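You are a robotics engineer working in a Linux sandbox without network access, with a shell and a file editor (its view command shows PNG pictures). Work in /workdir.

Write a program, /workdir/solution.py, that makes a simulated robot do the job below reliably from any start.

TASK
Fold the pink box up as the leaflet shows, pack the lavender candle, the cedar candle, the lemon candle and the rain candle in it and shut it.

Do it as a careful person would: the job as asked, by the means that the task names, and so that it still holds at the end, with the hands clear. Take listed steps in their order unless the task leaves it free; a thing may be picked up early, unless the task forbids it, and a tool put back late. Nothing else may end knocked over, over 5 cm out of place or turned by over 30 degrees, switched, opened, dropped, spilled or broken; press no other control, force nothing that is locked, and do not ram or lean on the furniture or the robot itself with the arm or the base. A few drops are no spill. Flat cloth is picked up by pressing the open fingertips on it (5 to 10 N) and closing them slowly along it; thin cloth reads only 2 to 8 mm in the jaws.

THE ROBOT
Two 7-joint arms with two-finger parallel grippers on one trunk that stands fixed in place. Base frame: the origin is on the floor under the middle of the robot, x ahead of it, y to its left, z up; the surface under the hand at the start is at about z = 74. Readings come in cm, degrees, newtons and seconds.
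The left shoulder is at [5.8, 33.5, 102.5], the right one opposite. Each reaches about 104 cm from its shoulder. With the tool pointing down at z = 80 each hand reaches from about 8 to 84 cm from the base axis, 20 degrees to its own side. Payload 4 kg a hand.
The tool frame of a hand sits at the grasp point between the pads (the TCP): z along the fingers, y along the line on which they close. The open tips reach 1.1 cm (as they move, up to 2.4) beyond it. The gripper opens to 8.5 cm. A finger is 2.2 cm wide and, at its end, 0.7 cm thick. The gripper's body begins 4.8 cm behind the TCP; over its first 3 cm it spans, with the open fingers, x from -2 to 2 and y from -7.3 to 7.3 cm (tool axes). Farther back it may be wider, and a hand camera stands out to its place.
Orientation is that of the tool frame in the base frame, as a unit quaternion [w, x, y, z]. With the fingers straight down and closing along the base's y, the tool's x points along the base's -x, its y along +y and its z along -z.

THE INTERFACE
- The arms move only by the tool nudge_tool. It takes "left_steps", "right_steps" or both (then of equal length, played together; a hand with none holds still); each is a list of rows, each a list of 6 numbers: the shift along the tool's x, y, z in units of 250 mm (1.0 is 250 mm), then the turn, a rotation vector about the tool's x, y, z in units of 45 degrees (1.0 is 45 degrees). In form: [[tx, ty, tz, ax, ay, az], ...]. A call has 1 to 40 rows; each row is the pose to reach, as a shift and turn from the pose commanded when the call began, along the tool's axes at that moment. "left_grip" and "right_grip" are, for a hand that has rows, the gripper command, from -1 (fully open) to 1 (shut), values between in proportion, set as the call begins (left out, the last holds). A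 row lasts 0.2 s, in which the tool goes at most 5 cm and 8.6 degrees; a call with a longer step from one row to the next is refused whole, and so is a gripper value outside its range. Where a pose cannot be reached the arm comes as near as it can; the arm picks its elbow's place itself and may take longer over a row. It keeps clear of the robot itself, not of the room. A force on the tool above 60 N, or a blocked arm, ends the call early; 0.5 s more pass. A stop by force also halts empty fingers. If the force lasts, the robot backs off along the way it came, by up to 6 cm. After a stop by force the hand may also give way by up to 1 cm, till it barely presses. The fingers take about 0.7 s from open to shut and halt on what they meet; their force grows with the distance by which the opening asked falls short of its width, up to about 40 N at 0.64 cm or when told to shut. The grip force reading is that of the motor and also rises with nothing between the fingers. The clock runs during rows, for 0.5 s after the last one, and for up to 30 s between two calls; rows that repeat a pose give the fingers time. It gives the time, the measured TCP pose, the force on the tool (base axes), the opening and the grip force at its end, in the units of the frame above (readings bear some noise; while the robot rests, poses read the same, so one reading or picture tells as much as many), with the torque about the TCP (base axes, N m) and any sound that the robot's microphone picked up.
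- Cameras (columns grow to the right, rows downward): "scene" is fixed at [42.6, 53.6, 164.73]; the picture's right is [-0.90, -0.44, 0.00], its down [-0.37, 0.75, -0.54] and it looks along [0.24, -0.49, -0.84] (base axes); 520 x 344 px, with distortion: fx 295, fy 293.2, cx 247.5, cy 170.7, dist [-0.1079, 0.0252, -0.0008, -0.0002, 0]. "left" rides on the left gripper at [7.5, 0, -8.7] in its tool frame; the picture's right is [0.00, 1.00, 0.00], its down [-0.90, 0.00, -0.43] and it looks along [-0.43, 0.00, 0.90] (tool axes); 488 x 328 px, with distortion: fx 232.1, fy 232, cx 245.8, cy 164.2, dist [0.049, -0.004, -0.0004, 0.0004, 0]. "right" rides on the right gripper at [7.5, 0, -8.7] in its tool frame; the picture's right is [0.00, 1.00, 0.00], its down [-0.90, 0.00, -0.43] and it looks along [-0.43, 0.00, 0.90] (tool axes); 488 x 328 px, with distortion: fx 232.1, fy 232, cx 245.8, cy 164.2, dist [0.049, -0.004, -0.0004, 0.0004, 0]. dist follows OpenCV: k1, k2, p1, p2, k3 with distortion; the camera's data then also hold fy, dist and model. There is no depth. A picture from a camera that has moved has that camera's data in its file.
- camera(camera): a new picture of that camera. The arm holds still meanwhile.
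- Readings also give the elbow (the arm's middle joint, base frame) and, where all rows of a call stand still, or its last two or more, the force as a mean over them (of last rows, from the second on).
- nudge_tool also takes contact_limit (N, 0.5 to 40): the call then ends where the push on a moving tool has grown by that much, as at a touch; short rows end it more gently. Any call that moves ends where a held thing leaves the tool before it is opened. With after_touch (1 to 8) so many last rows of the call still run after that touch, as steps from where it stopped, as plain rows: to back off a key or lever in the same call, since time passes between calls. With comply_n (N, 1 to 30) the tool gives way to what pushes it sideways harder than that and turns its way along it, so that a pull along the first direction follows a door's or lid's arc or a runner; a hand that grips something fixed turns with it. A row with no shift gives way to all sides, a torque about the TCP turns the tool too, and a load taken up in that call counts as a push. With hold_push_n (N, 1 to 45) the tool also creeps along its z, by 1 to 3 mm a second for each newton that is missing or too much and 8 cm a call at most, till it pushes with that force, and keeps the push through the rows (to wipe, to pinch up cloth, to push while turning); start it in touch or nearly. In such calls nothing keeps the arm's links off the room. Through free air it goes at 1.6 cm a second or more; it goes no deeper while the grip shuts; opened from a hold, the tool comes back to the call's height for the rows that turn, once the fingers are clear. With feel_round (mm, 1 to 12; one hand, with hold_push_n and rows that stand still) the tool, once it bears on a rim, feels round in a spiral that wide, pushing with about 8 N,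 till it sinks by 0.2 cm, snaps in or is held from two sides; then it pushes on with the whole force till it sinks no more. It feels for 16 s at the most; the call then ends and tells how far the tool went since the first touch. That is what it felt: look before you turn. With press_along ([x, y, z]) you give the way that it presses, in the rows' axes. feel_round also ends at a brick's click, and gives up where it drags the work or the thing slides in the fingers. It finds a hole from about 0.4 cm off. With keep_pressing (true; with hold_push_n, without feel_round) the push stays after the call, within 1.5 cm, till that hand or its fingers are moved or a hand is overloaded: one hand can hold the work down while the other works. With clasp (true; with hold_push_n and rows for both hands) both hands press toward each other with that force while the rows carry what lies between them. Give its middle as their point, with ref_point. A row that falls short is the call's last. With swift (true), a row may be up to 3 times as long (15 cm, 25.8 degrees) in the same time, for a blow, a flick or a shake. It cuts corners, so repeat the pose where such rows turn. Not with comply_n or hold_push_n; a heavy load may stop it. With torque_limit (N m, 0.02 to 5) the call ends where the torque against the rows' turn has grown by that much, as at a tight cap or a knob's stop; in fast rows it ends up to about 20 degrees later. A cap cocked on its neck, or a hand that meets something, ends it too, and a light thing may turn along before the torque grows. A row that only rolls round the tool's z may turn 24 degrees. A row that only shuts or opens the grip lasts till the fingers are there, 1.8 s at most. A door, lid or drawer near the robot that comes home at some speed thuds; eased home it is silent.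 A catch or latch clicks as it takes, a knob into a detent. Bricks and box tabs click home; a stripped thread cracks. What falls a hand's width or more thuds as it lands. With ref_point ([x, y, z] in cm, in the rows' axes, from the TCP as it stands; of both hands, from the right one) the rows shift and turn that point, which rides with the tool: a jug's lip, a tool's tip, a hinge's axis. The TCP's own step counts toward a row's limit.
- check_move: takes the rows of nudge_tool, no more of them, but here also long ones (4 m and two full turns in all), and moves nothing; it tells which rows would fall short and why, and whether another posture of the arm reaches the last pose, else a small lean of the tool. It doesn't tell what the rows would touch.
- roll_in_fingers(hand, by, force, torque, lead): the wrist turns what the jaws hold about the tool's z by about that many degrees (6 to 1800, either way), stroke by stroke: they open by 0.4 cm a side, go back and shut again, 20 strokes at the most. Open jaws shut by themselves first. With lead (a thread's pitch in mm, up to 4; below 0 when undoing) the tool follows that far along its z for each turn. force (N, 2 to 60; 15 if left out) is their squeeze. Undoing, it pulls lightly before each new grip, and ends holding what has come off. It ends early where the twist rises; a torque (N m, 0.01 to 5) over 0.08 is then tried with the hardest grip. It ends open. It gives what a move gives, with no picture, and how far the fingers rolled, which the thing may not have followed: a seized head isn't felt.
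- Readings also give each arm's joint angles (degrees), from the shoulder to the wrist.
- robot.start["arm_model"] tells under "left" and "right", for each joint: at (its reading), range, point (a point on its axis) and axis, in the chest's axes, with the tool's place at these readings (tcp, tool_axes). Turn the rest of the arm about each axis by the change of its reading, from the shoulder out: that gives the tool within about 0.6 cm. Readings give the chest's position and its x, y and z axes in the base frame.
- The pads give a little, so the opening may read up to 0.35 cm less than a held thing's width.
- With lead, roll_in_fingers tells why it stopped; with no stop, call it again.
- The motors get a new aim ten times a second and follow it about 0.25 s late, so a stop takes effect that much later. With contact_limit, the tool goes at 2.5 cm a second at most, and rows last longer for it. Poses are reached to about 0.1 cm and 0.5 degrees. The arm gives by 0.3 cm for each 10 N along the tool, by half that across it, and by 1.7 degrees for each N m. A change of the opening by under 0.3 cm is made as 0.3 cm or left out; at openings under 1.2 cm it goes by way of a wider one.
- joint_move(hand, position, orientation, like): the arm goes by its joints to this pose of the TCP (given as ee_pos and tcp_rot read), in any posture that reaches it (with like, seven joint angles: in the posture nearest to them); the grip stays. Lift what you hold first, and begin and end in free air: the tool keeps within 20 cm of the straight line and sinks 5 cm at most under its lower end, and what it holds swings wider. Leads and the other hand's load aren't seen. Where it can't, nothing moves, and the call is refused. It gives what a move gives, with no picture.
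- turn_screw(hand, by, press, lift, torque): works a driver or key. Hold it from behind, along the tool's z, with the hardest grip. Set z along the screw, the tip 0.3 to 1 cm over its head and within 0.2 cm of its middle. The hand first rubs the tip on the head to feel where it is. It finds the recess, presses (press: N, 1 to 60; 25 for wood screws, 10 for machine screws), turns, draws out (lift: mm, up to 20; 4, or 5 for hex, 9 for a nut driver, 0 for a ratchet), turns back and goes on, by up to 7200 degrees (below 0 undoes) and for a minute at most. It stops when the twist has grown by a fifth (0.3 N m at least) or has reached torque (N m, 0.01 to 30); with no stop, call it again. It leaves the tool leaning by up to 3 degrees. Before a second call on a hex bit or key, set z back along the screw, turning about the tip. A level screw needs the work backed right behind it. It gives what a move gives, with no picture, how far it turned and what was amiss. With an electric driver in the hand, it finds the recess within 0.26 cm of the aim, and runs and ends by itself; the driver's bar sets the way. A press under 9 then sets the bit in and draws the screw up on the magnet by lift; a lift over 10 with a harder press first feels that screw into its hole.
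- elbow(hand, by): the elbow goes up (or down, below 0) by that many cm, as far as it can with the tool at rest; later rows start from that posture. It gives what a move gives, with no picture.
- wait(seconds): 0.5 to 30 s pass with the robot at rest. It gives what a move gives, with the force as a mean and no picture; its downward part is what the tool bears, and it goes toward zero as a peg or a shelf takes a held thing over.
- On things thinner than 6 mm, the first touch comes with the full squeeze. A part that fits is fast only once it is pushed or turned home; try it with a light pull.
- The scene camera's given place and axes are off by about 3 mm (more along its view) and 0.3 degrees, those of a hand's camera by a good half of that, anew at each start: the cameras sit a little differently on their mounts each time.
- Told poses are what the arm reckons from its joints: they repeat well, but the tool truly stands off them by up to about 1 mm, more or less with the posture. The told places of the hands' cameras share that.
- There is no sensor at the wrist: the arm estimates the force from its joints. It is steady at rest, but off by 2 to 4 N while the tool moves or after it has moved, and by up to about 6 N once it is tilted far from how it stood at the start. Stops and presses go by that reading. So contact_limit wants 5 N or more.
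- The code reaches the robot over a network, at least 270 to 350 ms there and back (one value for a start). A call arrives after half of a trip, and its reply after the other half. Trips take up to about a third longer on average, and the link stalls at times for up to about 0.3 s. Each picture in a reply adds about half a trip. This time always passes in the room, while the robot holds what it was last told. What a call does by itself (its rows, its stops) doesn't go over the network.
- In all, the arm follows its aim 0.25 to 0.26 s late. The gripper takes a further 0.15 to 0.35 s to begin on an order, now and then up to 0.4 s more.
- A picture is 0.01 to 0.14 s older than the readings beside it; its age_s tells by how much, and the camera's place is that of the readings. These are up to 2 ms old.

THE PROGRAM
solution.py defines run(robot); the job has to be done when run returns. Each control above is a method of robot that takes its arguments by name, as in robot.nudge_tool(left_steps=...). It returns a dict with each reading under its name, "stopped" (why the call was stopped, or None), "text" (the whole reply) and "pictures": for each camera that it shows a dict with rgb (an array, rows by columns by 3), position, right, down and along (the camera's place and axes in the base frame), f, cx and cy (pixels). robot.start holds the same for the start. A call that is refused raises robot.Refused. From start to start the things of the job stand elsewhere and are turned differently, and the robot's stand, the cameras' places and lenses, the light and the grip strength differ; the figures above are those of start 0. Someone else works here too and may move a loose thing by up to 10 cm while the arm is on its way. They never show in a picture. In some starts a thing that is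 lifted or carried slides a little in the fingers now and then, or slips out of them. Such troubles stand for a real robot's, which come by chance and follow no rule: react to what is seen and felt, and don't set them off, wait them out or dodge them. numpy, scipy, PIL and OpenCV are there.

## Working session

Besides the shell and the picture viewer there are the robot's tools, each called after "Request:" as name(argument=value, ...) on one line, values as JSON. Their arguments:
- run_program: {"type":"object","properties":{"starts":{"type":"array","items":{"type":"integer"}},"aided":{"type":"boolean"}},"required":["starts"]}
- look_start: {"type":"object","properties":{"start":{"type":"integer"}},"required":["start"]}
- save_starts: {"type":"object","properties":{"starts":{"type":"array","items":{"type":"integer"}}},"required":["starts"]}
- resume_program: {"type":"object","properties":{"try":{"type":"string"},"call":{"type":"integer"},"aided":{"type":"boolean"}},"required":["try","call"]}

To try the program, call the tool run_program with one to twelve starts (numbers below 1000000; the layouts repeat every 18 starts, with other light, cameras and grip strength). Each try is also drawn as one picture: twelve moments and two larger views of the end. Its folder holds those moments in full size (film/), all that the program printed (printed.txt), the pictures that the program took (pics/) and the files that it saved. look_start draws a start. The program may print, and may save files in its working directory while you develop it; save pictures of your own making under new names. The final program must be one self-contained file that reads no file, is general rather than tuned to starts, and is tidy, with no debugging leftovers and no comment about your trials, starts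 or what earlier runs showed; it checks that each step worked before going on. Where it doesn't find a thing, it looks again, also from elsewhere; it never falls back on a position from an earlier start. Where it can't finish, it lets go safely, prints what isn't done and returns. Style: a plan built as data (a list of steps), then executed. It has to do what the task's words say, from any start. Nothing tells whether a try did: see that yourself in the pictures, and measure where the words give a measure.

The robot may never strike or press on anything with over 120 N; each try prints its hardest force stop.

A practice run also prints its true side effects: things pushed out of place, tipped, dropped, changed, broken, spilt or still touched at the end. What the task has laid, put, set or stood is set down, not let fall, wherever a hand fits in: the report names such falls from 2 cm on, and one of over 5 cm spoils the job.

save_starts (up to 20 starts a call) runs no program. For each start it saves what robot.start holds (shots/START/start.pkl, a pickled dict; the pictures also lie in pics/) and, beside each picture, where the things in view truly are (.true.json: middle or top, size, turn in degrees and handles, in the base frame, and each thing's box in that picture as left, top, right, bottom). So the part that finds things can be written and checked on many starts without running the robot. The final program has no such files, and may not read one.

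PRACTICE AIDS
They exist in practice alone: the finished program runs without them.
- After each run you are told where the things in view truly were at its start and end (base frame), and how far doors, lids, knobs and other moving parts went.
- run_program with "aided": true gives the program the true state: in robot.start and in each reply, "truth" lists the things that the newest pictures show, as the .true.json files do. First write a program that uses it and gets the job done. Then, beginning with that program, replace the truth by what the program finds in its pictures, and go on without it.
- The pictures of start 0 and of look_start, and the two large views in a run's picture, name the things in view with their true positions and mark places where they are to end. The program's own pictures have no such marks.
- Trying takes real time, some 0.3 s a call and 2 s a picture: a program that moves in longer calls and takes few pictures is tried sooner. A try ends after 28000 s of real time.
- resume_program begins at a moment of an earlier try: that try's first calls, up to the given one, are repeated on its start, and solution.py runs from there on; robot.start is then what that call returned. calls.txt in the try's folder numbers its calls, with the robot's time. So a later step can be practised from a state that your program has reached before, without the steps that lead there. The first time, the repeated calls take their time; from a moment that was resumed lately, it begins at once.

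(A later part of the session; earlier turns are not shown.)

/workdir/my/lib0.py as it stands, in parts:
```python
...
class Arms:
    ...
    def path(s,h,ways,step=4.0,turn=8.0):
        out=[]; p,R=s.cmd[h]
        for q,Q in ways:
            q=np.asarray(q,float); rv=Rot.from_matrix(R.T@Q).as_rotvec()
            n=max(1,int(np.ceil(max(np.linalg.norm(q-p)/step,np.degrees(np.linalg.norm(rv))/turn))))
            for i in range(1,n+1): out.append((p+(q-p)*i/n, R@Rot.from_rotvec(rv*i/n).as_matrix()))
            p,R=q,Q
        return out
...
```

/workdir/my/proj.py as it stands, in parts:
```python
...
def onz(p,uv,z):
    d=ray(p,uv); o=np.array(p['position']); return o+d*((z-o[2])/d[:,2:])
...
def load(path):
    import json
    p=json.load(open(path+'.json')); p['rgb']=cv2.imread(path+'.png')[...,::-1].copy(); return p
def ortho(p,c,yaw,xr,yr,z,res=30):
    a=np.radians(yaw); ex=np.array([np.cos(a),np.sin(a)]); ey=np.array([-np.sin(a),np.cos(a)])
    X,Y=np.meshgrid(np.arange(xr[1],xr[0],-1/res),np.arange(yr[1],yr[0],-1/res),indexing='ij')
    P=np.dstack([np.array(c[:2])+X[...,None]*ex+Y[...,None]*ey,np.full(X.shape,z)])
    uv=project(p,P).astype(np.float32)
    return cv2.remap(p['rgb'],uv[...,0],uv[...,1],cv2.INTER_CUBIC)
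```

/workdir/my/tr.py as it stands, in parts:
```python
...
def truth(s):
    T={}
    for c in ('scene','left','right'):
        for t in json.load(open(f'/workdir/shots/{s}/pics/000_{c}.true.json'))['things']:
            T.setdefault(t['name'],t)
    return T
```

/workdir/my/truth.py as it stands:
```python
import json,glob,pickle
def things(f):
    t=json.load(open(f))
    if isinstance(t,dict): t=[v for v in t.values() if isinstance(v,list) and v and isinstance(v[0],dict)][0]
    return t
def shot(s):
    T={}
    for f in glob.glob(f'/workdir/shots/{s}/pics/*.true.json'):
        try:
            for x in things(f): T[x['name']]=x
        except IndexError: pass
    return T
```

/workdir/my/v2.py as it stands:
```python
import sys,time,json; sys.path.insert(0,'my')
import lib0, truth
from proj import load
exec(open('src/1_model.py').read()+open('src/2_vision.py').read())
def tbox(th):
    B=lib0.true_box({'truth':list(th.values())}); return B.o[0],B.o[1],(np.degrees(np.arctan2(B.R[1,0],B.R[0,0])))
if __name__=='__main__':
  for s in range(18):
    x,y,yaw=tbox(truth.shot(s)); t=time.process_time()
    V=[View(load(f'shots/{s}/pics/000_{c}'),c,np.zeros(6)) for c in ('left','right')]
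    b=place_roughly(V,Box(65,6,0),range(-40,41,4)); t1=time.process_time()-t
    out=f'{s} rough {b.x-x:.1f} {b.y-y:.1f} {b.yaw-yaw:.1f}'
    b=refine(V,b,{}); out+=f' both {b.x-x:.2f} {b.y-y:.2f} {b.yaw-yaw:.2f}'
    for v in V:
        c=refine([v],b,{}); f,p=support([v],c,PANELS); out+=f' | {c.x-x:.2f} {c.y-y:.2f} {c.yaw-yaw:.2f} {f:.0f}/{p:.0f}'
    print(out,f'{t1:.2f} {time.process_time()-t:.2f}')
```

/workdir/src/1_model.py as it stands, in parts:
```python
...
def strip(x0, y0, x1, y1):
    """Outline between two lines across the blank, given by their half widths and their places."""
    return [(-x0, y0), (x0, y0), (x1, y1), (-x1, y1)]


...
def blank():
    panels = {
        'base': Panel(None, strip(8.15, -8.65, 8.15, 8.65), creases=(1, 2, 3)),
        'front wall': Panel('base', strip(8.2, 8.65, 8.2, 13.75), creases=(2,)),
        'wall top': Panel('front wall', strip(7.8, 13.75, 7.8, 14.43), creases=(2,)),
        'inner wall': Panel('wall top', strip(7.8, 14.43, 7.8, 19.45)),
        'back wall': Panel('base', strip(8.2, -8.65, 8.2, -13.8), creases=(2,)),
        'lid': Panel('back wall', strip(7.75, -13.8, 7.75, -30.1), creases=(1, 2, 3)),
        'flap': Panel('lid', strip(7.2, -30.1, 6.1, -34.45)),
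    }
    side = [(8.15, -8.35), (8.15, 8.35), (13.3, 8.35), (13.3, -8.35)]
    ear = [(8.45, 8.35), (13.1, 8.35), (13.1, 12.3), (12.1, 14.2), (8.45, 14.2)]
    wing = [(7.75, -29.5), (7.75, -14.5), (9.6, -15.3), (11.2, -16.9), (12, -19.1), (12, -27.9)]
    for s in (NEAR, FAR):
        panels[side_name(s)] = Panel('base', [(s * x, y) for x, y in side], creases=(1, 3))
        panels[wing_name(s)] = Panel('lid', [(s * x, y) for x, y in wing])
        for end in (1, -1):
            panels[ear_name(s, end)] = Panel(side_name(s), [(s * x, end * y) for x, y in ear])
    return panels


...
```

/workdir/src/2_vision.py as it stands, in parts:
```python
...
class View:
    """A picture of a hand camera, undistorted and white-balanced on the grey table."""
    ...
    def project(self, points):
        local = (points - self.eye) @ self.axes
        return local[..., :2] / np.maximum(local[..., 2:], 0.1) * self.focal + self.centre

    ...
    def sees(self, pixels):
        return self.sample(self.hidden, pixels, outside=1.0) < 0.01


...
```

View /workdir/my/z.png

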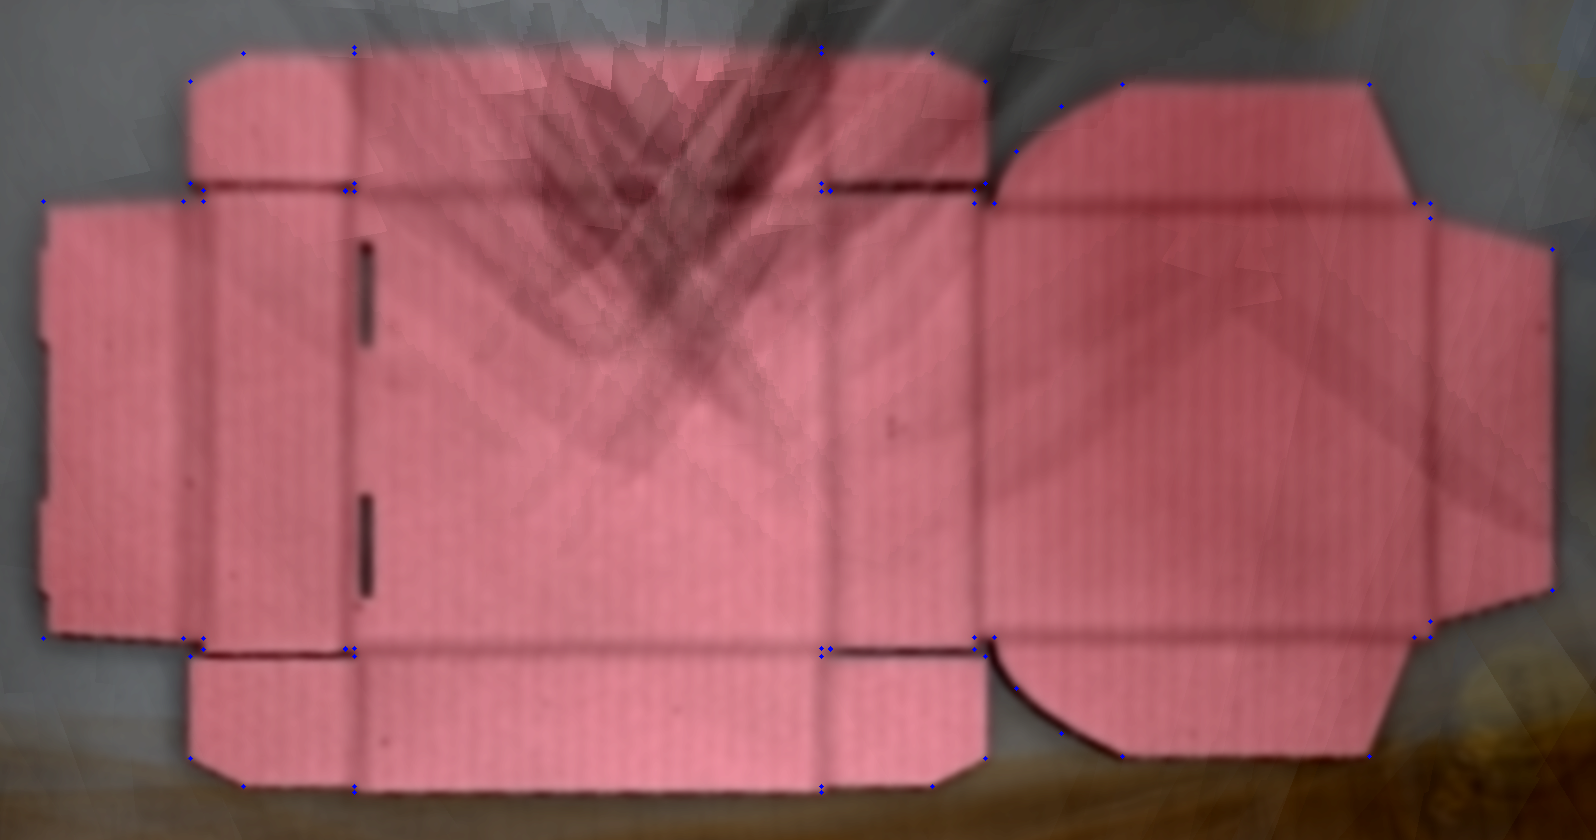

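```bash
cd /workdir; python3 - <<'EOF'
import sys,pickle; sys.path.insert(0,'my')
import truth, numpy as np
for s in range(18):
    S=pickle.load(open(f'shots/{s}/start.pkl','rb')); T=truth.shot(s)
    f=lambda v:' '.join(f'{x:.0f}' for x in v)
    print(s,'L',f(S['left_ee_pos']),'J7',S['left_joint angles'][6],'E',f(S['left_elbow'][1:]),'R',f(S['right_ee_pos']),'J',f(S['right_joint angles'][4:]),'|',' ; '.join(f(T[n+' candle']['centre'][:2]) if n+' candle' in T else '?' for n in ('lavender','cedar','lemon','rain')),'| leaf',(f(T['leaflet']['centre']),T['leaflet']['yaw']) if 'leaflet' in T else None)
print(T.get('leaflet')); print([k for k in S]); print(S['text'][-400:])
EOF
grep -l blocked runs/*/printed.txt; grep -B3 -A2 blocked runs/01[2-8]_start0/printed.txt | cut -c1-170 | head -20; grep -h heard runs/*/printed.txt | head -3
```

```text
0 L 48 26 100 J7 156.0 E 39 142 R 52 -17 100 J 24 77 141 | 67 42 ; 58 39 ; 63 -35 ; 74 -32 | leaf None
1 L 52 16 104 J7 143.4 E 35 139 R 30 -58 108 J -0 80 -134 | 66 28 ; 63 39 ; 84 -36 ; 68 -40 | leaf None
2 L 54 28 98 J7 146.8 E 45 136 R 52 -14 103 J 20 82 143 | 60 39 ; 71 47 ; 68 -37 ; 80 -36 | leaf None
3 L 49 23 105 J7 153.6 E 37 141 R 41 -65 98 J -4 69 -134 | 69 36 ; 86 30 ; 75 -34 ; 83 -31 | leaf None
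4 L 45 11 104 J7 141.1 E 31 142 R 50 -22 97 J 26 70 143 | 54 22 ; 54 31 ; 52 -38 ; 73 -42 | leaf None
5 L 48 25 99 J7 142.5 E 44 139 R 41 -20 108 J 21 84 138 | 59 33 ; 73 37 ; 60 -31 ; 66 -42 | leaf None
6 L 47 27 107 J7 128.0 E 51 133 R 53 -14 98 J 18 74 143 | 59 43 ; 74 39 ; 61 -34 ; 57 -25 | leaf None
7 L 49 23 101 J7 155.2 E 36 141 R 44 -62 98 J -8 69 -136 | 56 34 ; 62 48 ; 77 -25 ; ? | leaf None
8 L 49 24 103 J7 158.0 E 36 142 R 53 -12 101 J 16 79 144 | 71 36 ; 78 45 ; 72 -29 ; 60 -42 | leaf None
9 L 50 21 105 J7 151.4 E 36 141 R 52 -17 98 J 24 73 141 | 63 39 ; 54 32 ; 76 -25 ; 65 -34 | leaf None
10 L 43 17 106 J7 149.3 E 33 143 R 49 -24 104 J 23 80 147 | 86 26 ; 58 26 ; 64 -41 ; 83 -48 | leaf None
11 L 50 20 99 J7 147.5 E 37 140 R 41 -65 99 J -5 70 -134 | 66 33 ; 68 41 ; 83 -31 ; 72 -35 | leaf None
12 L 47 27 107 J7 127.8 E 52 133 R 44 -14 107 J 14 82 140 | 56 50 ; 51 40 ; 54 -27 ; 87 -23 | leaf None
13 L 51 20 101 J7 145.8 E 38 139 R 50 -21 99 J 24 73 143 | 84 32 ; 63 41 ; 58 -33 ; 81 -48 | leaf None
14 L 46 29 103 J7 126.8 E 55 132 R 44 -12 106 J 12 81 140 | 57 39 ; 65 47 ; 59 -41 ; 77 -34 | leaf None
15 L 52 17 100 J7 143.1 E 36 138 R 43 -15 108 J 13 83 142 | 52 30 ; 69 36 ; 84 -34 ; 55 -46 | leaf None
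16 L 50 30 106 J7 157.4 E 42 141 R 45 -11 108 J 9 84 142 | 81 42 ; 62 44 ; 54 -34 ; 65 -29 | leaf None
17 L 49 23 100 J7 143.8 E 41 139 R 43 -16 106 J 13 79 142 | 59 47 ; 85 47 ; 66 -25 ; 67 -39 | leaf None
None
['stopped', 'text', 't', 'left_ee_pos', 'left_tcp_rot', 'left_contact_force', 'left_ft_torque', 'left_width', 'left_gripper_force', 'left_joint angles', 'left_elbow', 'right_ee_pos', 'right_tcp_rot', 'right_contact_force', 'right_ft_torque', 'right_width', 'right_gripper_force', 'right_joint angles', 'right_elbow', 'chest position', 'chest axes', 'pictures', 'arm_model']
 138.99]
right_ee_pos: [43.15, -15.86, 105.69]
right_tcp_rot: [0.001, 0.0, 1.0, 0.0]
right_contact_force: [0.0, 0.0, 0.0]
right_ft_torque: [0.0, 0.0, 0.0]
right_width: 8.51
right_gripper_force: 0.1
right_joint angles: [-6.9, 19.0, -43.8, 87.2, 13.3, 79.1, 142.2]
right_elbow: [19.09, -35.28, 142.41]
chest position: [-0.0, -0.01, 102.5]
chest axes: [[1.0, 0.0, 0.0], [0.0, 1.0, 0.0], [0.0, 0.0, 1.0]]
runs/015_start0/printed.txt
runs/030_start0/printed.txt
runs/015_start0/printed.txt-#5 side in: L[43.4 9.2 80.0] F[-2.6 0.4 0.7] R[52.2 0.4 76.5] F[-3.1 -0.9 15.9] | box ([53.6, 6.2, 74.1], -172.0, 0) nS=90 BW=0 nFE=88 nBE=-1 
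runs/015_start0/printed.txt-#6 side: L[41.3 8.9 86.4] F[-0.3 2.4 -1.1] R[52.2 0.4 76.5] F[-3.0 -1.0 15.8] | box ([53.6, 6.2, 74.1], -172.0, 0) BW=0 nS=81 nBE=-1 nFE=88 fS
runs/015_start0/printed.txt-== end of s_sides call 6
runs/015_start0/printed.txt:STOPPED stopped in row 10 (left hand): the arm was blocked (upper arm on something 
runs/015_start0/printed.txt:#8 below: L[42.8 28.1 75.8] F[-3.4 3.8 2.9] R[52.1 0.2 81.6] F[-0.1 -1.5 -0.7] | box ([53.5, 6.2, 74.1], -172.0, 0) BW=0 nBE=-1 nS=81 IW=0 WT=
runs/015_start0/printed.txt-#11 hold: L[42.8 28.1 75.8] F[0.0 3.6 -1.4] R[51.8 19.1 76.4] F[-1.7 -4.8 13.4] | box ([53.6, 6.1, 74.2], -172.0, 0) WT=0 FW=-0 IW=0 nFE=88 fF
runs/015_start0/printed.txt-#12 40: L[43.5 24.7 77.3] F[-2.5 9.1 -4.8] R[52.0 18.9 76.4] F[-0.1 -7.1 14.2] | box ([54.5, 6.1, 74.2], -169.0, 0) WT=10 FW=-0 IW=28 nFE=88 f
runs/015_start0/printed.txt:STOPPED stopped in row 9 (left hand): the arm was blocked (upper arm on something o
runs/015_start0/printed.txt:#13 released: L[42.6 26.1 74.2] F[-0.1 4.2 -1.2] R[52.0 19.0 76.4] F[-0.1 -1.2 2.2] | box ([54.5, 6.2, 74.2], -169.0, 0) WT=0 FW=-0 IW=11 nFE=
runs/015_start0/printed.txt-#14 holder off: L[42.6 26.1 74.2] F[-0.3 4.2 -1.8] R[52.8 15.6 78.1] F[-1.0 0.5 0.4] | box ([54.4, 6.2, 74.2], -169.0, 0) FW=-0 fFE=86 nFE=88 
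runs/015_start0/printed.txt-off right 1.06 1.0 [-1.5, 94.1, -87.8, 75.6, 70.4, 49.4, -54.4] 
   >> 2 ['heard: click, click']
```

```bash
cd /workdir; python3 - <<'EOF'
import sys; sys.path.insert(0,'my')
from proj import *
import numpy as np, cv2
rows=[]
for s in range(18):
    p=load(f'shots/{s}/pics/000_scene'); q=load(f'shots/{s}/pics/000_left')
    a=ortho(p,(0,0),0,(40,110),(-80,80),74,2.5)
    for y in (-60,60,70): cv2.line(a,(int((80-y)*2.5),0),(int((80-y)*2.5),175),(255,0,0),1)
    cv2.line(a,(0,75),(400,75),(0,0,255),1)
    cv2.putText(a,str(s),(180,170),0,0.6,(255,255,0),2)
    rows.append(a)
W=np.vstack([np.hstack(rows[i:i+4]) if i<16 else np.hstack(rows[i:]+[rows[0]*0]*2) for i in range(0,18,4)])
cv2.imwrite('my/z.png',W[...,::-1])
from kin import *
p=load('runs/011_start0/pics/095_left'); print(onz(p,[[64,300],[45,200],[32,150]],0))
EOF
grep -h "off left" runs/015_start0/printed.txt runs/016_start0/printed.txt| head; grep -h "E\[" runs/01[6-9]_start0/printed.txt | sed -e 's/|.*//' -e 's/F\[[^]]*\]//g' | awk -F'E\\[' '{split($2,a," "); if (a[2]>56) print}' | head
```

```text
[[-6.33540969e+01  7.59327328e+01  0.00000000e+00]
 [-4.34226213e+00  7.45033366e+01  0.00000000e+00]
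 [ 1.76438296e+01  7.46571491e+01  1.42108547e-14]]
```

View /workdir/my/z.png

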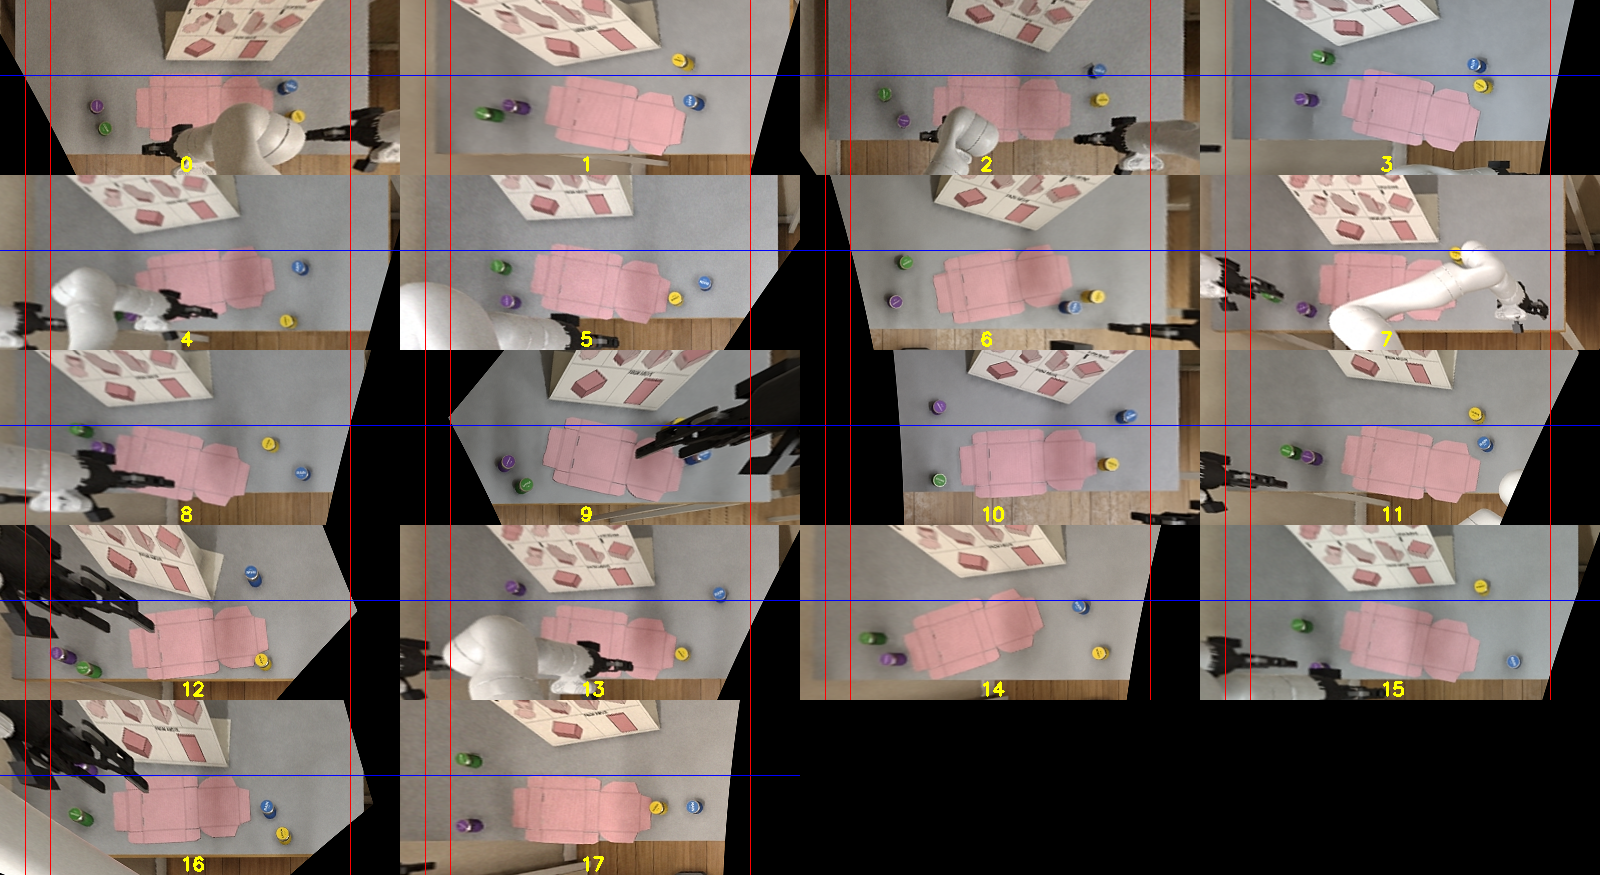

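```bash
cd /workdir; python3 - <<'EOF'
import sys; sys.path.insert(0,'my')
s=open('src/1_model.py').read()
s=s.replace("strip(7.8, 13.75, 7.8, 14.43)","strip(7.9, 13.75, 7.9, 14.43)").replace("strip(7.8, 14.43, 7.8, 19.45)","strip(7.9, 14.43, 7.62, 19.43)")
s=s.replace("(13.1, 12.3), (12.1, 14.2), (8.45, 14.2)","(13.1, 12.25), (12.1, 14.23), (8.45, 14.23)")
s=s.replace("(9.6, -15.3), (11.2, -16.9), (12, -19.1), (12, -27.9)","(8.9, -14.85), (10.2, -16), (11.2, -17.3), (12, -19.2), (12, -27.9)")
open('src/1_model.py','w').write(s)
from v2 import *
H={}
for s in range(18):
    T=truth.shot(s)
    for c in ('left','right'):
        v=View(load(f'shots/{s}/pics/000_{c}'),c,np.zeros(6))
        hsv=cv2.cvtColor(v.rgb/255,cv2.COLOR_RGB2HSV)
        for n in ('lavender','cedar','lemon','rain'):
            if n+' candle' not in T: continue
            p=np.array(T[n+' candle']['centre']); px=v.project(p+np.random.uniform(-1.3,1.3,(300,3))*[1.3,1.3,1]); ok=v.sees(px)|(n=='lavender')
            ok&=(px[:,0]>0)&(px[:,0]<487)&(px[:,1]>0)&(px[:,1]<190)
            if ok.mean()>0.9: H.setdefault(n,[]).append(hsv[px[ok,1].astype(int),px[ok,0].astype(int)])
        H.setdefault('wood',[]).append(hsv[5:40:4,5:-5:4].reshape(-1,3))
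for n,v in H.items(): v=np.vstack(v); print(n,[np.percentile(v[:,i],[3,15,50,85,97]).round(2).tolist() for i in range(3)])
EOF
```

```text
cedar [[54.54, 85.06, 106.72, 110.34, 112.15], [0.12, 0.26, 0.47, 0.58, 0.61], [0.23, 0.4, 0.49, 0.58, 0.7]]
wood [[0.0, 28.2, 30.7, 32.74, 36.22], [0.0, 0.2, 0.3, 0.52, 0.57], [0.0, 0.29, 0.45, 0.58, 0.66]]
lemon [[40.93, 45.54, 49.61, 50.18, 50.73], [0.26, 0.49, 0.73, 0.78, 0.82], [0.34, 0.46, 0.71, 0.77, 0.79]]
lavender [[18.35, 272.76, 275.82, 282.54, 337.61], [0.07, 0.19, 0.44, 0.52, 0.54], [0.28, 0.43, 0.5, 0.59, 0.71]]
rain [[34.83, 213.83, 216.28, 218.86, 224.01], [0.04, 0.16, 0.44, 0.62, 0.64], [0.24, 0.4, 0.57, 0.66, 0.73]]
```

```bash
cd /workdir; ls; ls my src; cat src/1_model.py
```

```text
my
pics
runs
shots
solution.py
src
start0
my:
e1.py
e10.py
e11.py
e12.py
e13.py
e14.py
e15.py
e16.py
e17.py
e18.py
e19.py
e2.py
e20.py
e3.py
e4.py
e5.py
e6.py
e7.py
e8.py
e9.py
kin.py
l003.png
l006.png
l008.png
l011.png
l013.png
last.sh
lib0.py
pics.py
proj.py
sc0.png
sc1.png
sc2.png
tr.py
truth.py
v1.py
v2.py
v3.py
z.png
z2.png

src:
1_model.py
2_vision.py
"""Fold a mailer box from its flat blank, pack four candles in it and shut it.

Flat card cannot be lifted off a bare top, so the blank is first dragged until one long side overhangs
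the table's edge. One hand then holds the card down while a fingertip of the other creases a panel well
past its place, since the card springs back by about half. Between the steps a jointed model of the box is
fitted to the hand cameras' pictures; it tells where the box lies and whether each fold has taken.

Lengths are in cm and angles in degrees. The box's own frame has its origin under the middle of its base,
x away from the robot, y toward its front wall and z up.
"""
from collections import namedtuple

import cv2
import numpy as np
from scipy.ndimage import gaussian_filter1d, map_coordinates
from scipy.spatial.transform import Rotation

X, Y, Z = np.eye(3)
TABLE = 74.0
CARD = 0.26
NEAR, FAR = -1, 1


# ---------------------------------------------------------------- geometry

def unit(v):
    v = np.asarray(v, float)
    return v / np.linalg.norm(v, axis=-1, keepdims=True)


def turn(axis, degrees):
    """Rotation matrix about an axis."""
    return cv2.Rodrigues(unit(axis) * np.radians(degrees))[0]


def cos(degrees):
    return np.cos(np.radians(degrees))


def sin(degrees):
    return np.sin(np.radians(degrees))


# ---------------------------------------------------------------- the box

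class Panel:
    """A convex piece of the flat blank. Its first edge is the crease that joins it to its parent."""

    def __init__(self, parent, outline, creases=()):
        self.parent = parent
        self.corners = np.array([(x, y, CARD / 2) for x, y in outline])
        sides = np.roll(self.corners, -1, axis=0) - self.corners
        outward = np.cross(unit(sides), Z)
        outward *= np.sign(np.sum(outward * (self.corners - self.corners.mean(0)), axis=1))[:, None]
        self.hinge, self.leaves = self.corners[0], -outward[0]
        self.normals = np.vstack([Z, -Z, outward])
        self.offsets = np.r_[CARD, 0, np.sum(outward * self.corners, axis=1)]
        self.pink = np.array([True, True] + [i == 0 or i in creases for i in range(len(sides))])
        counts = [max(1, round(np.linalg.norm(side) / 0.6)) for side in sides]
        self.points = np.array([corner + side * (i + 0.5) / n
                                for corner, side, n in zip(self.corners, sides, counts) for i in range(n)])
        self.tangents = np.repeat(unit(sides), counts, axis=0)


def strip(x0, y0, x1, y1):
    """Outline between two lines across the blank, given by their half widths and their places."""
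    return [(-x0, y0), (x0, y0), (x1, y1), (-x1, y1)]


def side_name(side):
    return 'near side' if side == NEAR else 'far side'


def ear_name(side, end):
    return ('near ' if side == NEAR else 'far ') + ('front ear' if end > 0 else 'back ear')


def wing_name(side):
    return 'near wing' if side == NEAR else 'far wing'


def blank():
    panels = {
        'base': Panel(None, strip(8.15, -8.65, 8.15, 8.65), creases=(1, 2, 3)),
        'front wall': Panel('base', strip(8.2, 8.65, 8.2, 13.75), creases=(2,)),
        'wall top': Panel('front wall', strip(7.9, 13.75, 7.9, 14.43), creases=(2,)),
        'inner wall': Panel('wall top', strip(7.9, 14.43, 7.62, 19.43)),
        'back wall': Panel('base', strip(8.2, -8.65, 8.2, -13.8), creases=(2,)),
        'lid': Panel('back wall', strip(7.75, -13.8, 7.75, -30.1), creases=(1, 2, 3)),
        'flap': Panel('lid', strip(7.2, -30.1, 6.1, -34.45)),
    }
    side = [(8.15, -8.35), (8.15, 8.35), (13.3, 8.35), (13.3, -8.35)]
    ear = [(8.45, 8.35), (13.1, 8.35), (13.1, 12.25), (12.1, 14.23), (8.45, 14.23)]
    wing = [(7.75, -29.5), (7.75, -14.5), (8.9, -14.85), (10.2, -16), (11.2, -17.3), (12, -19.2), (12, -27.9)]
    for s in (NEAR, FAR):
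        panels[side_name(s)] = Panel('base', [(s * x, y) for x, y in side], creases=(1, 3))
        panels[wing_name(s)] = Panel('lid', [(s * x, y) for x, y in wing])
        for end in (1, -1):
            panels[ear_name(s, end)] = Panel(side_name(s), [(s * x, end * y) for x, y in ear])
    return panels


PANELS = blank()
CREASES = [name for name in PANELS if name != 'base']


class Box:
    """Where the box lies on the table and how far each of its creases is folded."""

    def __init__(self, x, y, yaw, folds=None):
        self.x, self.y, self.yaw = x, y, yaw
        self.folds = dict(folds or dict.fromkeys(CREASES, 0.0))
        self.origin, self.axes = np.array([x, y, TABLE]), turn(Z, yaw)

    def __getitem__(self, crease):
        return self.folds[crease]

    def at(self, point):
        """A point of the box's frame in the robot's base frame."""
        return self.origin + np.asarray(point, float) @ self.axes.T

    def local(self, point):
        return (np.asarray(point, float) - self.origin) @ self.axes

    def moved(self, dx, dy, dyaw):
        return Box(self.x + dx, self.y + dy, self.yaw + dyaw, self.folds)

    def folded(self, folds):
        return Box(self.x, self.y, self.yaw, {**self.folds, **folds})

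    def frames(self):
        """For each panel, the rotation and shift that take it from the flat blank to its place."""
        frames = {'base': (self.axes, self.origin)}
        for name in CREASES:
            panel = PANELS[name]
            axes, origin = frames[panel.parent]
            fold = turn(np.cross(panel.leaves, Z), self.folds[name])
            frames[name] = (axes @ fold, origin + axes @ (panel.hinge - fold @ panel.hinge))
        return frames

    def cast(self, eye, rays):
        """For each ray from the eye, how far off it meets the box and whether it meets a pink face there."""
        shape, rays = rays.shape[:-1], rays.reshape(-1, 3).astype(np.float32)
        depth, pink = np.full(len(rays), np.inf, np.float32), np.zeros(len(rays), np.float32)
        for name, (axes, origin) in self.frames().items():
            panel = PANELS[name]
            corners = unit(panel.corners @ axes.T + origin - eye)
            middle = unit(corners.mean(0))
            near = np.flatnonzero(rays @ middle >= np.cos(np.arccos((corners @ middle).min()) + 0.03))
            normals = panel.normals @ axes.T
            slope = normals.astype(np.float32) @ rays[near].T + 1e-9
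            reach = (panel.offsets + normals @ (origin - eye)).astype(np.float32)[:, None] / slope
            entries = np.where(slope < 0, reach, 0)
            entry = entries.max(0)
            hit = (entry < np.where(slope > 0, reach, np.inf).min(0)) & (entry < depth[near])
            depth[near[hit]], pink[near[hit]] = entry[hit], panel.pink[entries[:, hit].argmax(0)]
        return depth.reshape(shape), pink.reshape(shape)


def family(names):
    """These panels and all that hang on them."""
    found = set(names)
    for name in CREASES:
        if PANELS[name].parent in found:
            found.add(name)
    return found
```

```bash
cd /workdir; cat src/2_vision.py; cat my/v2.py; cat my/truth.py
```

```text
# ---------------------------------------------------------------- pictures

class View:
    """A picture of a hand camera, undistorted and white-balanced on the grey table."""

    def __init__(self, picture, hand, mount):
        self.hand, self.mount = hand, mount
        self.told_eye = np.array(picture['position'], float)
        self.told_axes = Rotation.from_matrix(np.column_stack([picture[k] for k in ('right', 'down', 'along')])).as_matrix()
        self.focal = np.array([picture['f'], picture.get('fy', picture['f'])])
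        self.centre = np.array([picture['cx'], picture['cy']])
        lens = np.array([[self.focal[0], 0, self.centre[0]], [0, self.focal[1], self.centre[1]], [0, 0, 1]])
        rgb = cv2.undistort(np.asarray(picture['rgb'], np.float32), lens, np.array(picture.get('dist', [0] * 5), float))
        self.rgb = rgb * self._balance(rgb)
        red, green, blue = np.moveaxis(self.rgb, 2, 0)
        magenta = cv2.GaussianBlur(red + blue - 2 * green, (0, 0), 0.5)
        dark = cv2.morphologyEx(np.uint8(self.rgb.max(2) < 55), cv2.MORPH_OPEN, np.ones((7, 7)))
        purple = cv2.morphologyEx(np.uint8((blue > red - 5) & (magenta > 35)), cv2.MORPH_OPEN, np.ones((3, 3)))
        self.hidden = np.float32(cv2.dilate(dark | purple, np.ones((7, 7))))
        self.pink = np.clip(magenta / 50, 0, 1)

    def _balance(self, rgb):
        """Gains that bring the table to a neutral grey of a set brightness."""
        rows, columns = np.mgrid[0:rgb.shape[0]:3, 0:rgb.shape[1]:3]
        colours = rgb[rows, columns]
        spots = self.on_level(np.dstack([columns, rows]), TABLE)
        greyish = (colours.max(2) > 65) & (np.ptp(colours, axis=2) < 0.2 * colours.max(2))
        table = greyish & (spots[..., 0] > 50) & (spots[..., 0] < 82) & (abs(spots[..., 1]) < 62)
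        if table.sum() < 100:
            return np.ones(3, np.float32)
        grey = np.median(colours[table], axis=0)
        return np.float32(130 / grey)

    @property
    def eye(self):
        return self.told_eye + self.told_axes @ self.mount[:3]

    @property
    def axes(self):
        return self.told_axes @ cv2.Rodrigues(np.radians(self.mount[3:]))[0]

    def project(self, points):
        local = (points - self.eye) @ self.axes
        return local[..., :2] / np.maximum(local[..., 2:], 0.1) * self.focal + self.centre

    def rays(self, pixels):
        flat = (pixels - self.centre) / self.focal
        return unit(np.concatenate([flat, np.ones_like(flat[..., :1])], axis=-1) @ self.axes.T)

    def on_level(self, pixels, z):
        """Where the rays through these pixels meet the level z."""
        rays = self.rays(pixels)
        return self.eye + rays * (z - self.eye[2]) / np.minimum(rays[..., 2:], -1e-3)

    def sample(self, image, pixels, outside=0.0):
        return map_coordinates(image, [pixels[..., 1], pixels[..., 0]], order=1, cval=outside)

    def sees(self, pixels):
        return self.sample(self.hidden, pixels, outside=1.0) < 0.01


def ground(xs, ys, z):
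    """A level grid of points, with x along its rows' index."""
    x, y = np.meshgrid(xs, ys, indexing='ij')
    return np.dstack([x, y, np.full(x.shape, z)])


# ---------------------------------------------------------------- fitting the box to pictures

Match = namedtuple('Match', 'view panel points normals target weight found')


def place_roughly(views, box, yaws):
    """The shift and turn on the table under which the box's pink best covers the pink that is seen."""
    cell, reach, half = 0.5, 40, 100
    span = np.arange(-half, half + 1) * cell
    wide = np.arange(-half - reach, half + reach + 1) * cell
    layers = []
    for view in views:
        pixels = view.project(ground(box.x + wide, box.y + wide, TABLE))
        seen = np.float32((view.sample(view.pink, pixels) - 0.5) * view.sees(pixels))
        layers.append((seen, box.cast(view.eye, unit(ground(box.x + span, box.y + span, TABLE) - view.eye))[1]))
    best = (-np.inf, box)
    for yaw in yaws:
        spin = cv2.getRotationMatrix2D((half, half), yaw, 1)
        score = sum(cv2.matchTemplate(seen, cv2.warpAffine(model, spin, model.shape), cv2.TM_CCORR)
                    for seen, model in layers)
        spot = np.array(np.unravel_index(score.argmax(), score.shape))
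        if score.max() > best[0]:
            best = (score.max(), box.moved(*(spot - reach) * cell, yaw))
    return best[1]


def match_edges(view, box, names, reach):
    """Across each visible edge of these panels, slide the model's colour profile along the picture's."""
    step, half = 0.5, 8
    frames = box.frames()
    names = [name for name in PANELS if name in names]
    panel = np.concatenate([[name] * len(PANELS[name].points) for name in names])
    flat = np.vstack([PANELS[name].points for name in names])
    points = np.vstack([PANELS[name].points @ frames[name][0].T + frames[name][1] for name in names])
    tangents = np.vstack([PANELS[name].tangents @ frames[name][0].T for name in names])
    pixels = view.project(points)
    along = view.project(points + 0.1 * tangents) - pixels
    normals = unit(along[:, ::-1] * [1, -1] + 1e-9)
    free = box.cast(view.eye, unit(points - view.eye))[0] > np.linalg.norm(points - view.eye, axis=1) - 0.8
    keep = free & view.sees(pixels + 4 * normals) & view.sees(pixels - 4 * normals)
    panel, flat, pixels, normals = panel[keep], flat[keep], pixels[keep], normals[keep]

    def across(count, spacing=step):
        return pixels[:, None] + normals[:, None] * (np.arange(-count, count + 1) * spacing)[:, None]

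    model = box.cast(view.eye, view.rays(across(2 * half, step / 2)))[1]
    model = gaussian_filter1d(model, 1.0 / (step / 2), axis=1, order=1, mode='nearest')[:, ::2] * 2
    model *= np.hanning(2 * half + 3)[1:-1] ** 0.5
    shifts = int(reach / step) + 1
    line = across(half + shifts)
    seen = gaussian_filter1d(view.sample(view.pink, line), 1.0, axis=1, order=1, mode='nearest') * view.sees(line)
    energy = np.sum(model ** 2, axis=1)
    windows = np.lib.stride_tricks.sliding_window_view(seen, 2 * half + 1, axis=1)
    score = np.einsum('nsk,nk->ns', windows, model) / (energy[:, None] + 1e-6)
    best = (np.minimum(score, 1.5) * (1 - 0.3 * np.linspace(-1, 1, score.shape[1]) ** 2))[:, 1:-1].argmax(1) + 1
    before, peak, after = (score[np.arange(len(best)), best + k] for k in (-1, 0, 1))
    shift = (best - shifts + np.clip(0.5 * (after - before) / np.maximum(2 * peak - before - after, 1e-3), -1, 1)) * step
    sharp = energy > 0.02
    return Match(view, panel[sharp], flat[sharp], normals[sharp], (pixels + normals * shift[:, None])[sharp],
                 np.minimum(energy / 0.1, 1)[sharp], np.clip((peak[sharp] - 0.2) / 0.4, 0, 1))


def misfit(match, frames):
    """How far, in pixels, each matched edge point of the model lies from where it was found."""
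    points = np.empty_like(match.points)
    for name in set(match.panel):
        own = match.panel == name
        points[own] = match.points[own] @ frames[name][0].T + frames[name][1]
    return np.sum((match.view.project(points) - match.target) * match.normals, axis=1)


def refine(views, box, slack, ignored=(), mounts=(), reaches=(7, 4, 2.5, 2)):
    """Adjust the box's place, its creases (each by about its slack) and the given camera mounts to the edges."""
    creases = [name for name in slack if name not in ignored]
    prior = np.r_[3, 3, 6, [slack[name] for name in creases], np.tile([0.17] * 6, len(mounts))]
    start = np.r_[box.x, box.y, box.yaw, [box[name] for name in creases], np.ravel(mounts)]
    mean = np.r_[start[:3 + len(creases)], np.zeros(6 * len(mounts))]

    def build(values):
        for i, mount in enumerate(mounts):
            mount[:] = values[3 + len(creases) + 6 * i:][:6]
        return Box(*values[:3], {**box.folds, **dict(zip(creases, values[3:]))})

    def misfits(values):
        frames = build(values).frames()
        return np.concatenate([misfit(match, frames) for match in matches])

    values = start
    for reach in reaches:
        matches = [match_edges(view, build(values), set(PANELS) - set(ignored), reach) for view in views]
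        trust = np.concatenate([match.weight * match.found for match in matches])
        error = misfits(values)
        slopes = np.column_stack([(misfits(values + 0.01 * e) - error) / 0.01 for e in np.eye(len(values))])
        change = np.zeros(len(values))
        for scale in np.geomspace(reach, reach / 3.5, 5):
            weighted = slopes.T * (trust / (1 + ((error + slopes @ change) / scale) ** 2) ** 2)
            change = np.linalg.solve(weighted @ slopes + np.diag(prior ** -2), (mean - values) / prior ** 2 - weighted @ error)
        values = values + change
    return build(values)


def support(views, box, names, reach=1.5):
    """How many edge points of these panels the pictures bear out, and how many they could."""
    matches = [match_edges(view, box, names, reach) for view in views]
    return sum(m.weight @ m.found for m in matches), sum(m.weight.sum() for m in matches)


def scan(views, box, crease, low, high):
    """The fold of one crease, within a range, that the pictures bear out best."""
    def merit(angle):
        found, possible = support(views, box.folded({crease: angle}), family([crease]), reach=2.5)
        return found - 0.4 * possible

    angles = np.arange(low, high + 1, 3.0)
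    return angles[gaussian_filter1d([merit(angle) for angle in angles], 0.8).argmax()]

import sys,time,json; sys.path.insert(0,'my')
import lib0, truth
from proj import load
exec(open('src/1_model.py').read()+open('src/2_vision.py').read())
def tbox(th):
    B=lib0.true_box({'truth':list(th.values())}); return B.o[0],B.o[1],(np.degrees(np.arctan2(B.R[1,0],B.R[0,0])))
if __name__=='__main__':
  for s in range(18):
    x,y,yaw=tbox(truth.shot(s)); t=time.process_time()
    V=[View(load(f'shots/{s}/pics/000_{c}'),c,np.zeros(6)) for c in ('left','right')]
    b=place_roughly(V,Box(65,6,0),range(-40,41,4)); t1=time.process_time()-t
    out=f'{s} rough {b.x-x:.1f} {b.y-y:.1f} {b.yaw-yaw:.1f}'
    b=refine(V,b,{}); out+=f' both {b.x-x:.2f} {b.y-y:.2f} {b.yaw-yaw:.2f}'
    for v in V:
        c=refine([v],b,{}); f,p=support([v],c,PANELS); out+=f' | {c.x-x:.2f} {c.y-y:.2f} {c.yaw-yaw:.2f} {f:.0f}/{p:.0f}'
    print(out,f'{t1:.2f} {time.process_time()-t:.2f}')
import json,glob,pickle
def things(f):
    t=json.load(open(f))
    if isinstance(t,dict): t=[v for v in t.values() if isinstance(v,list) and v and isinstance(v[0],dict)][0]
    return t
def shot(s):
    T={}
    for f in glob.glob(f'/workdir/shots/{s}/pics/*.true.json'):
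        try:
            for x in things(f): T[x['name']]=x
        except IndexError: pass
    return T
```

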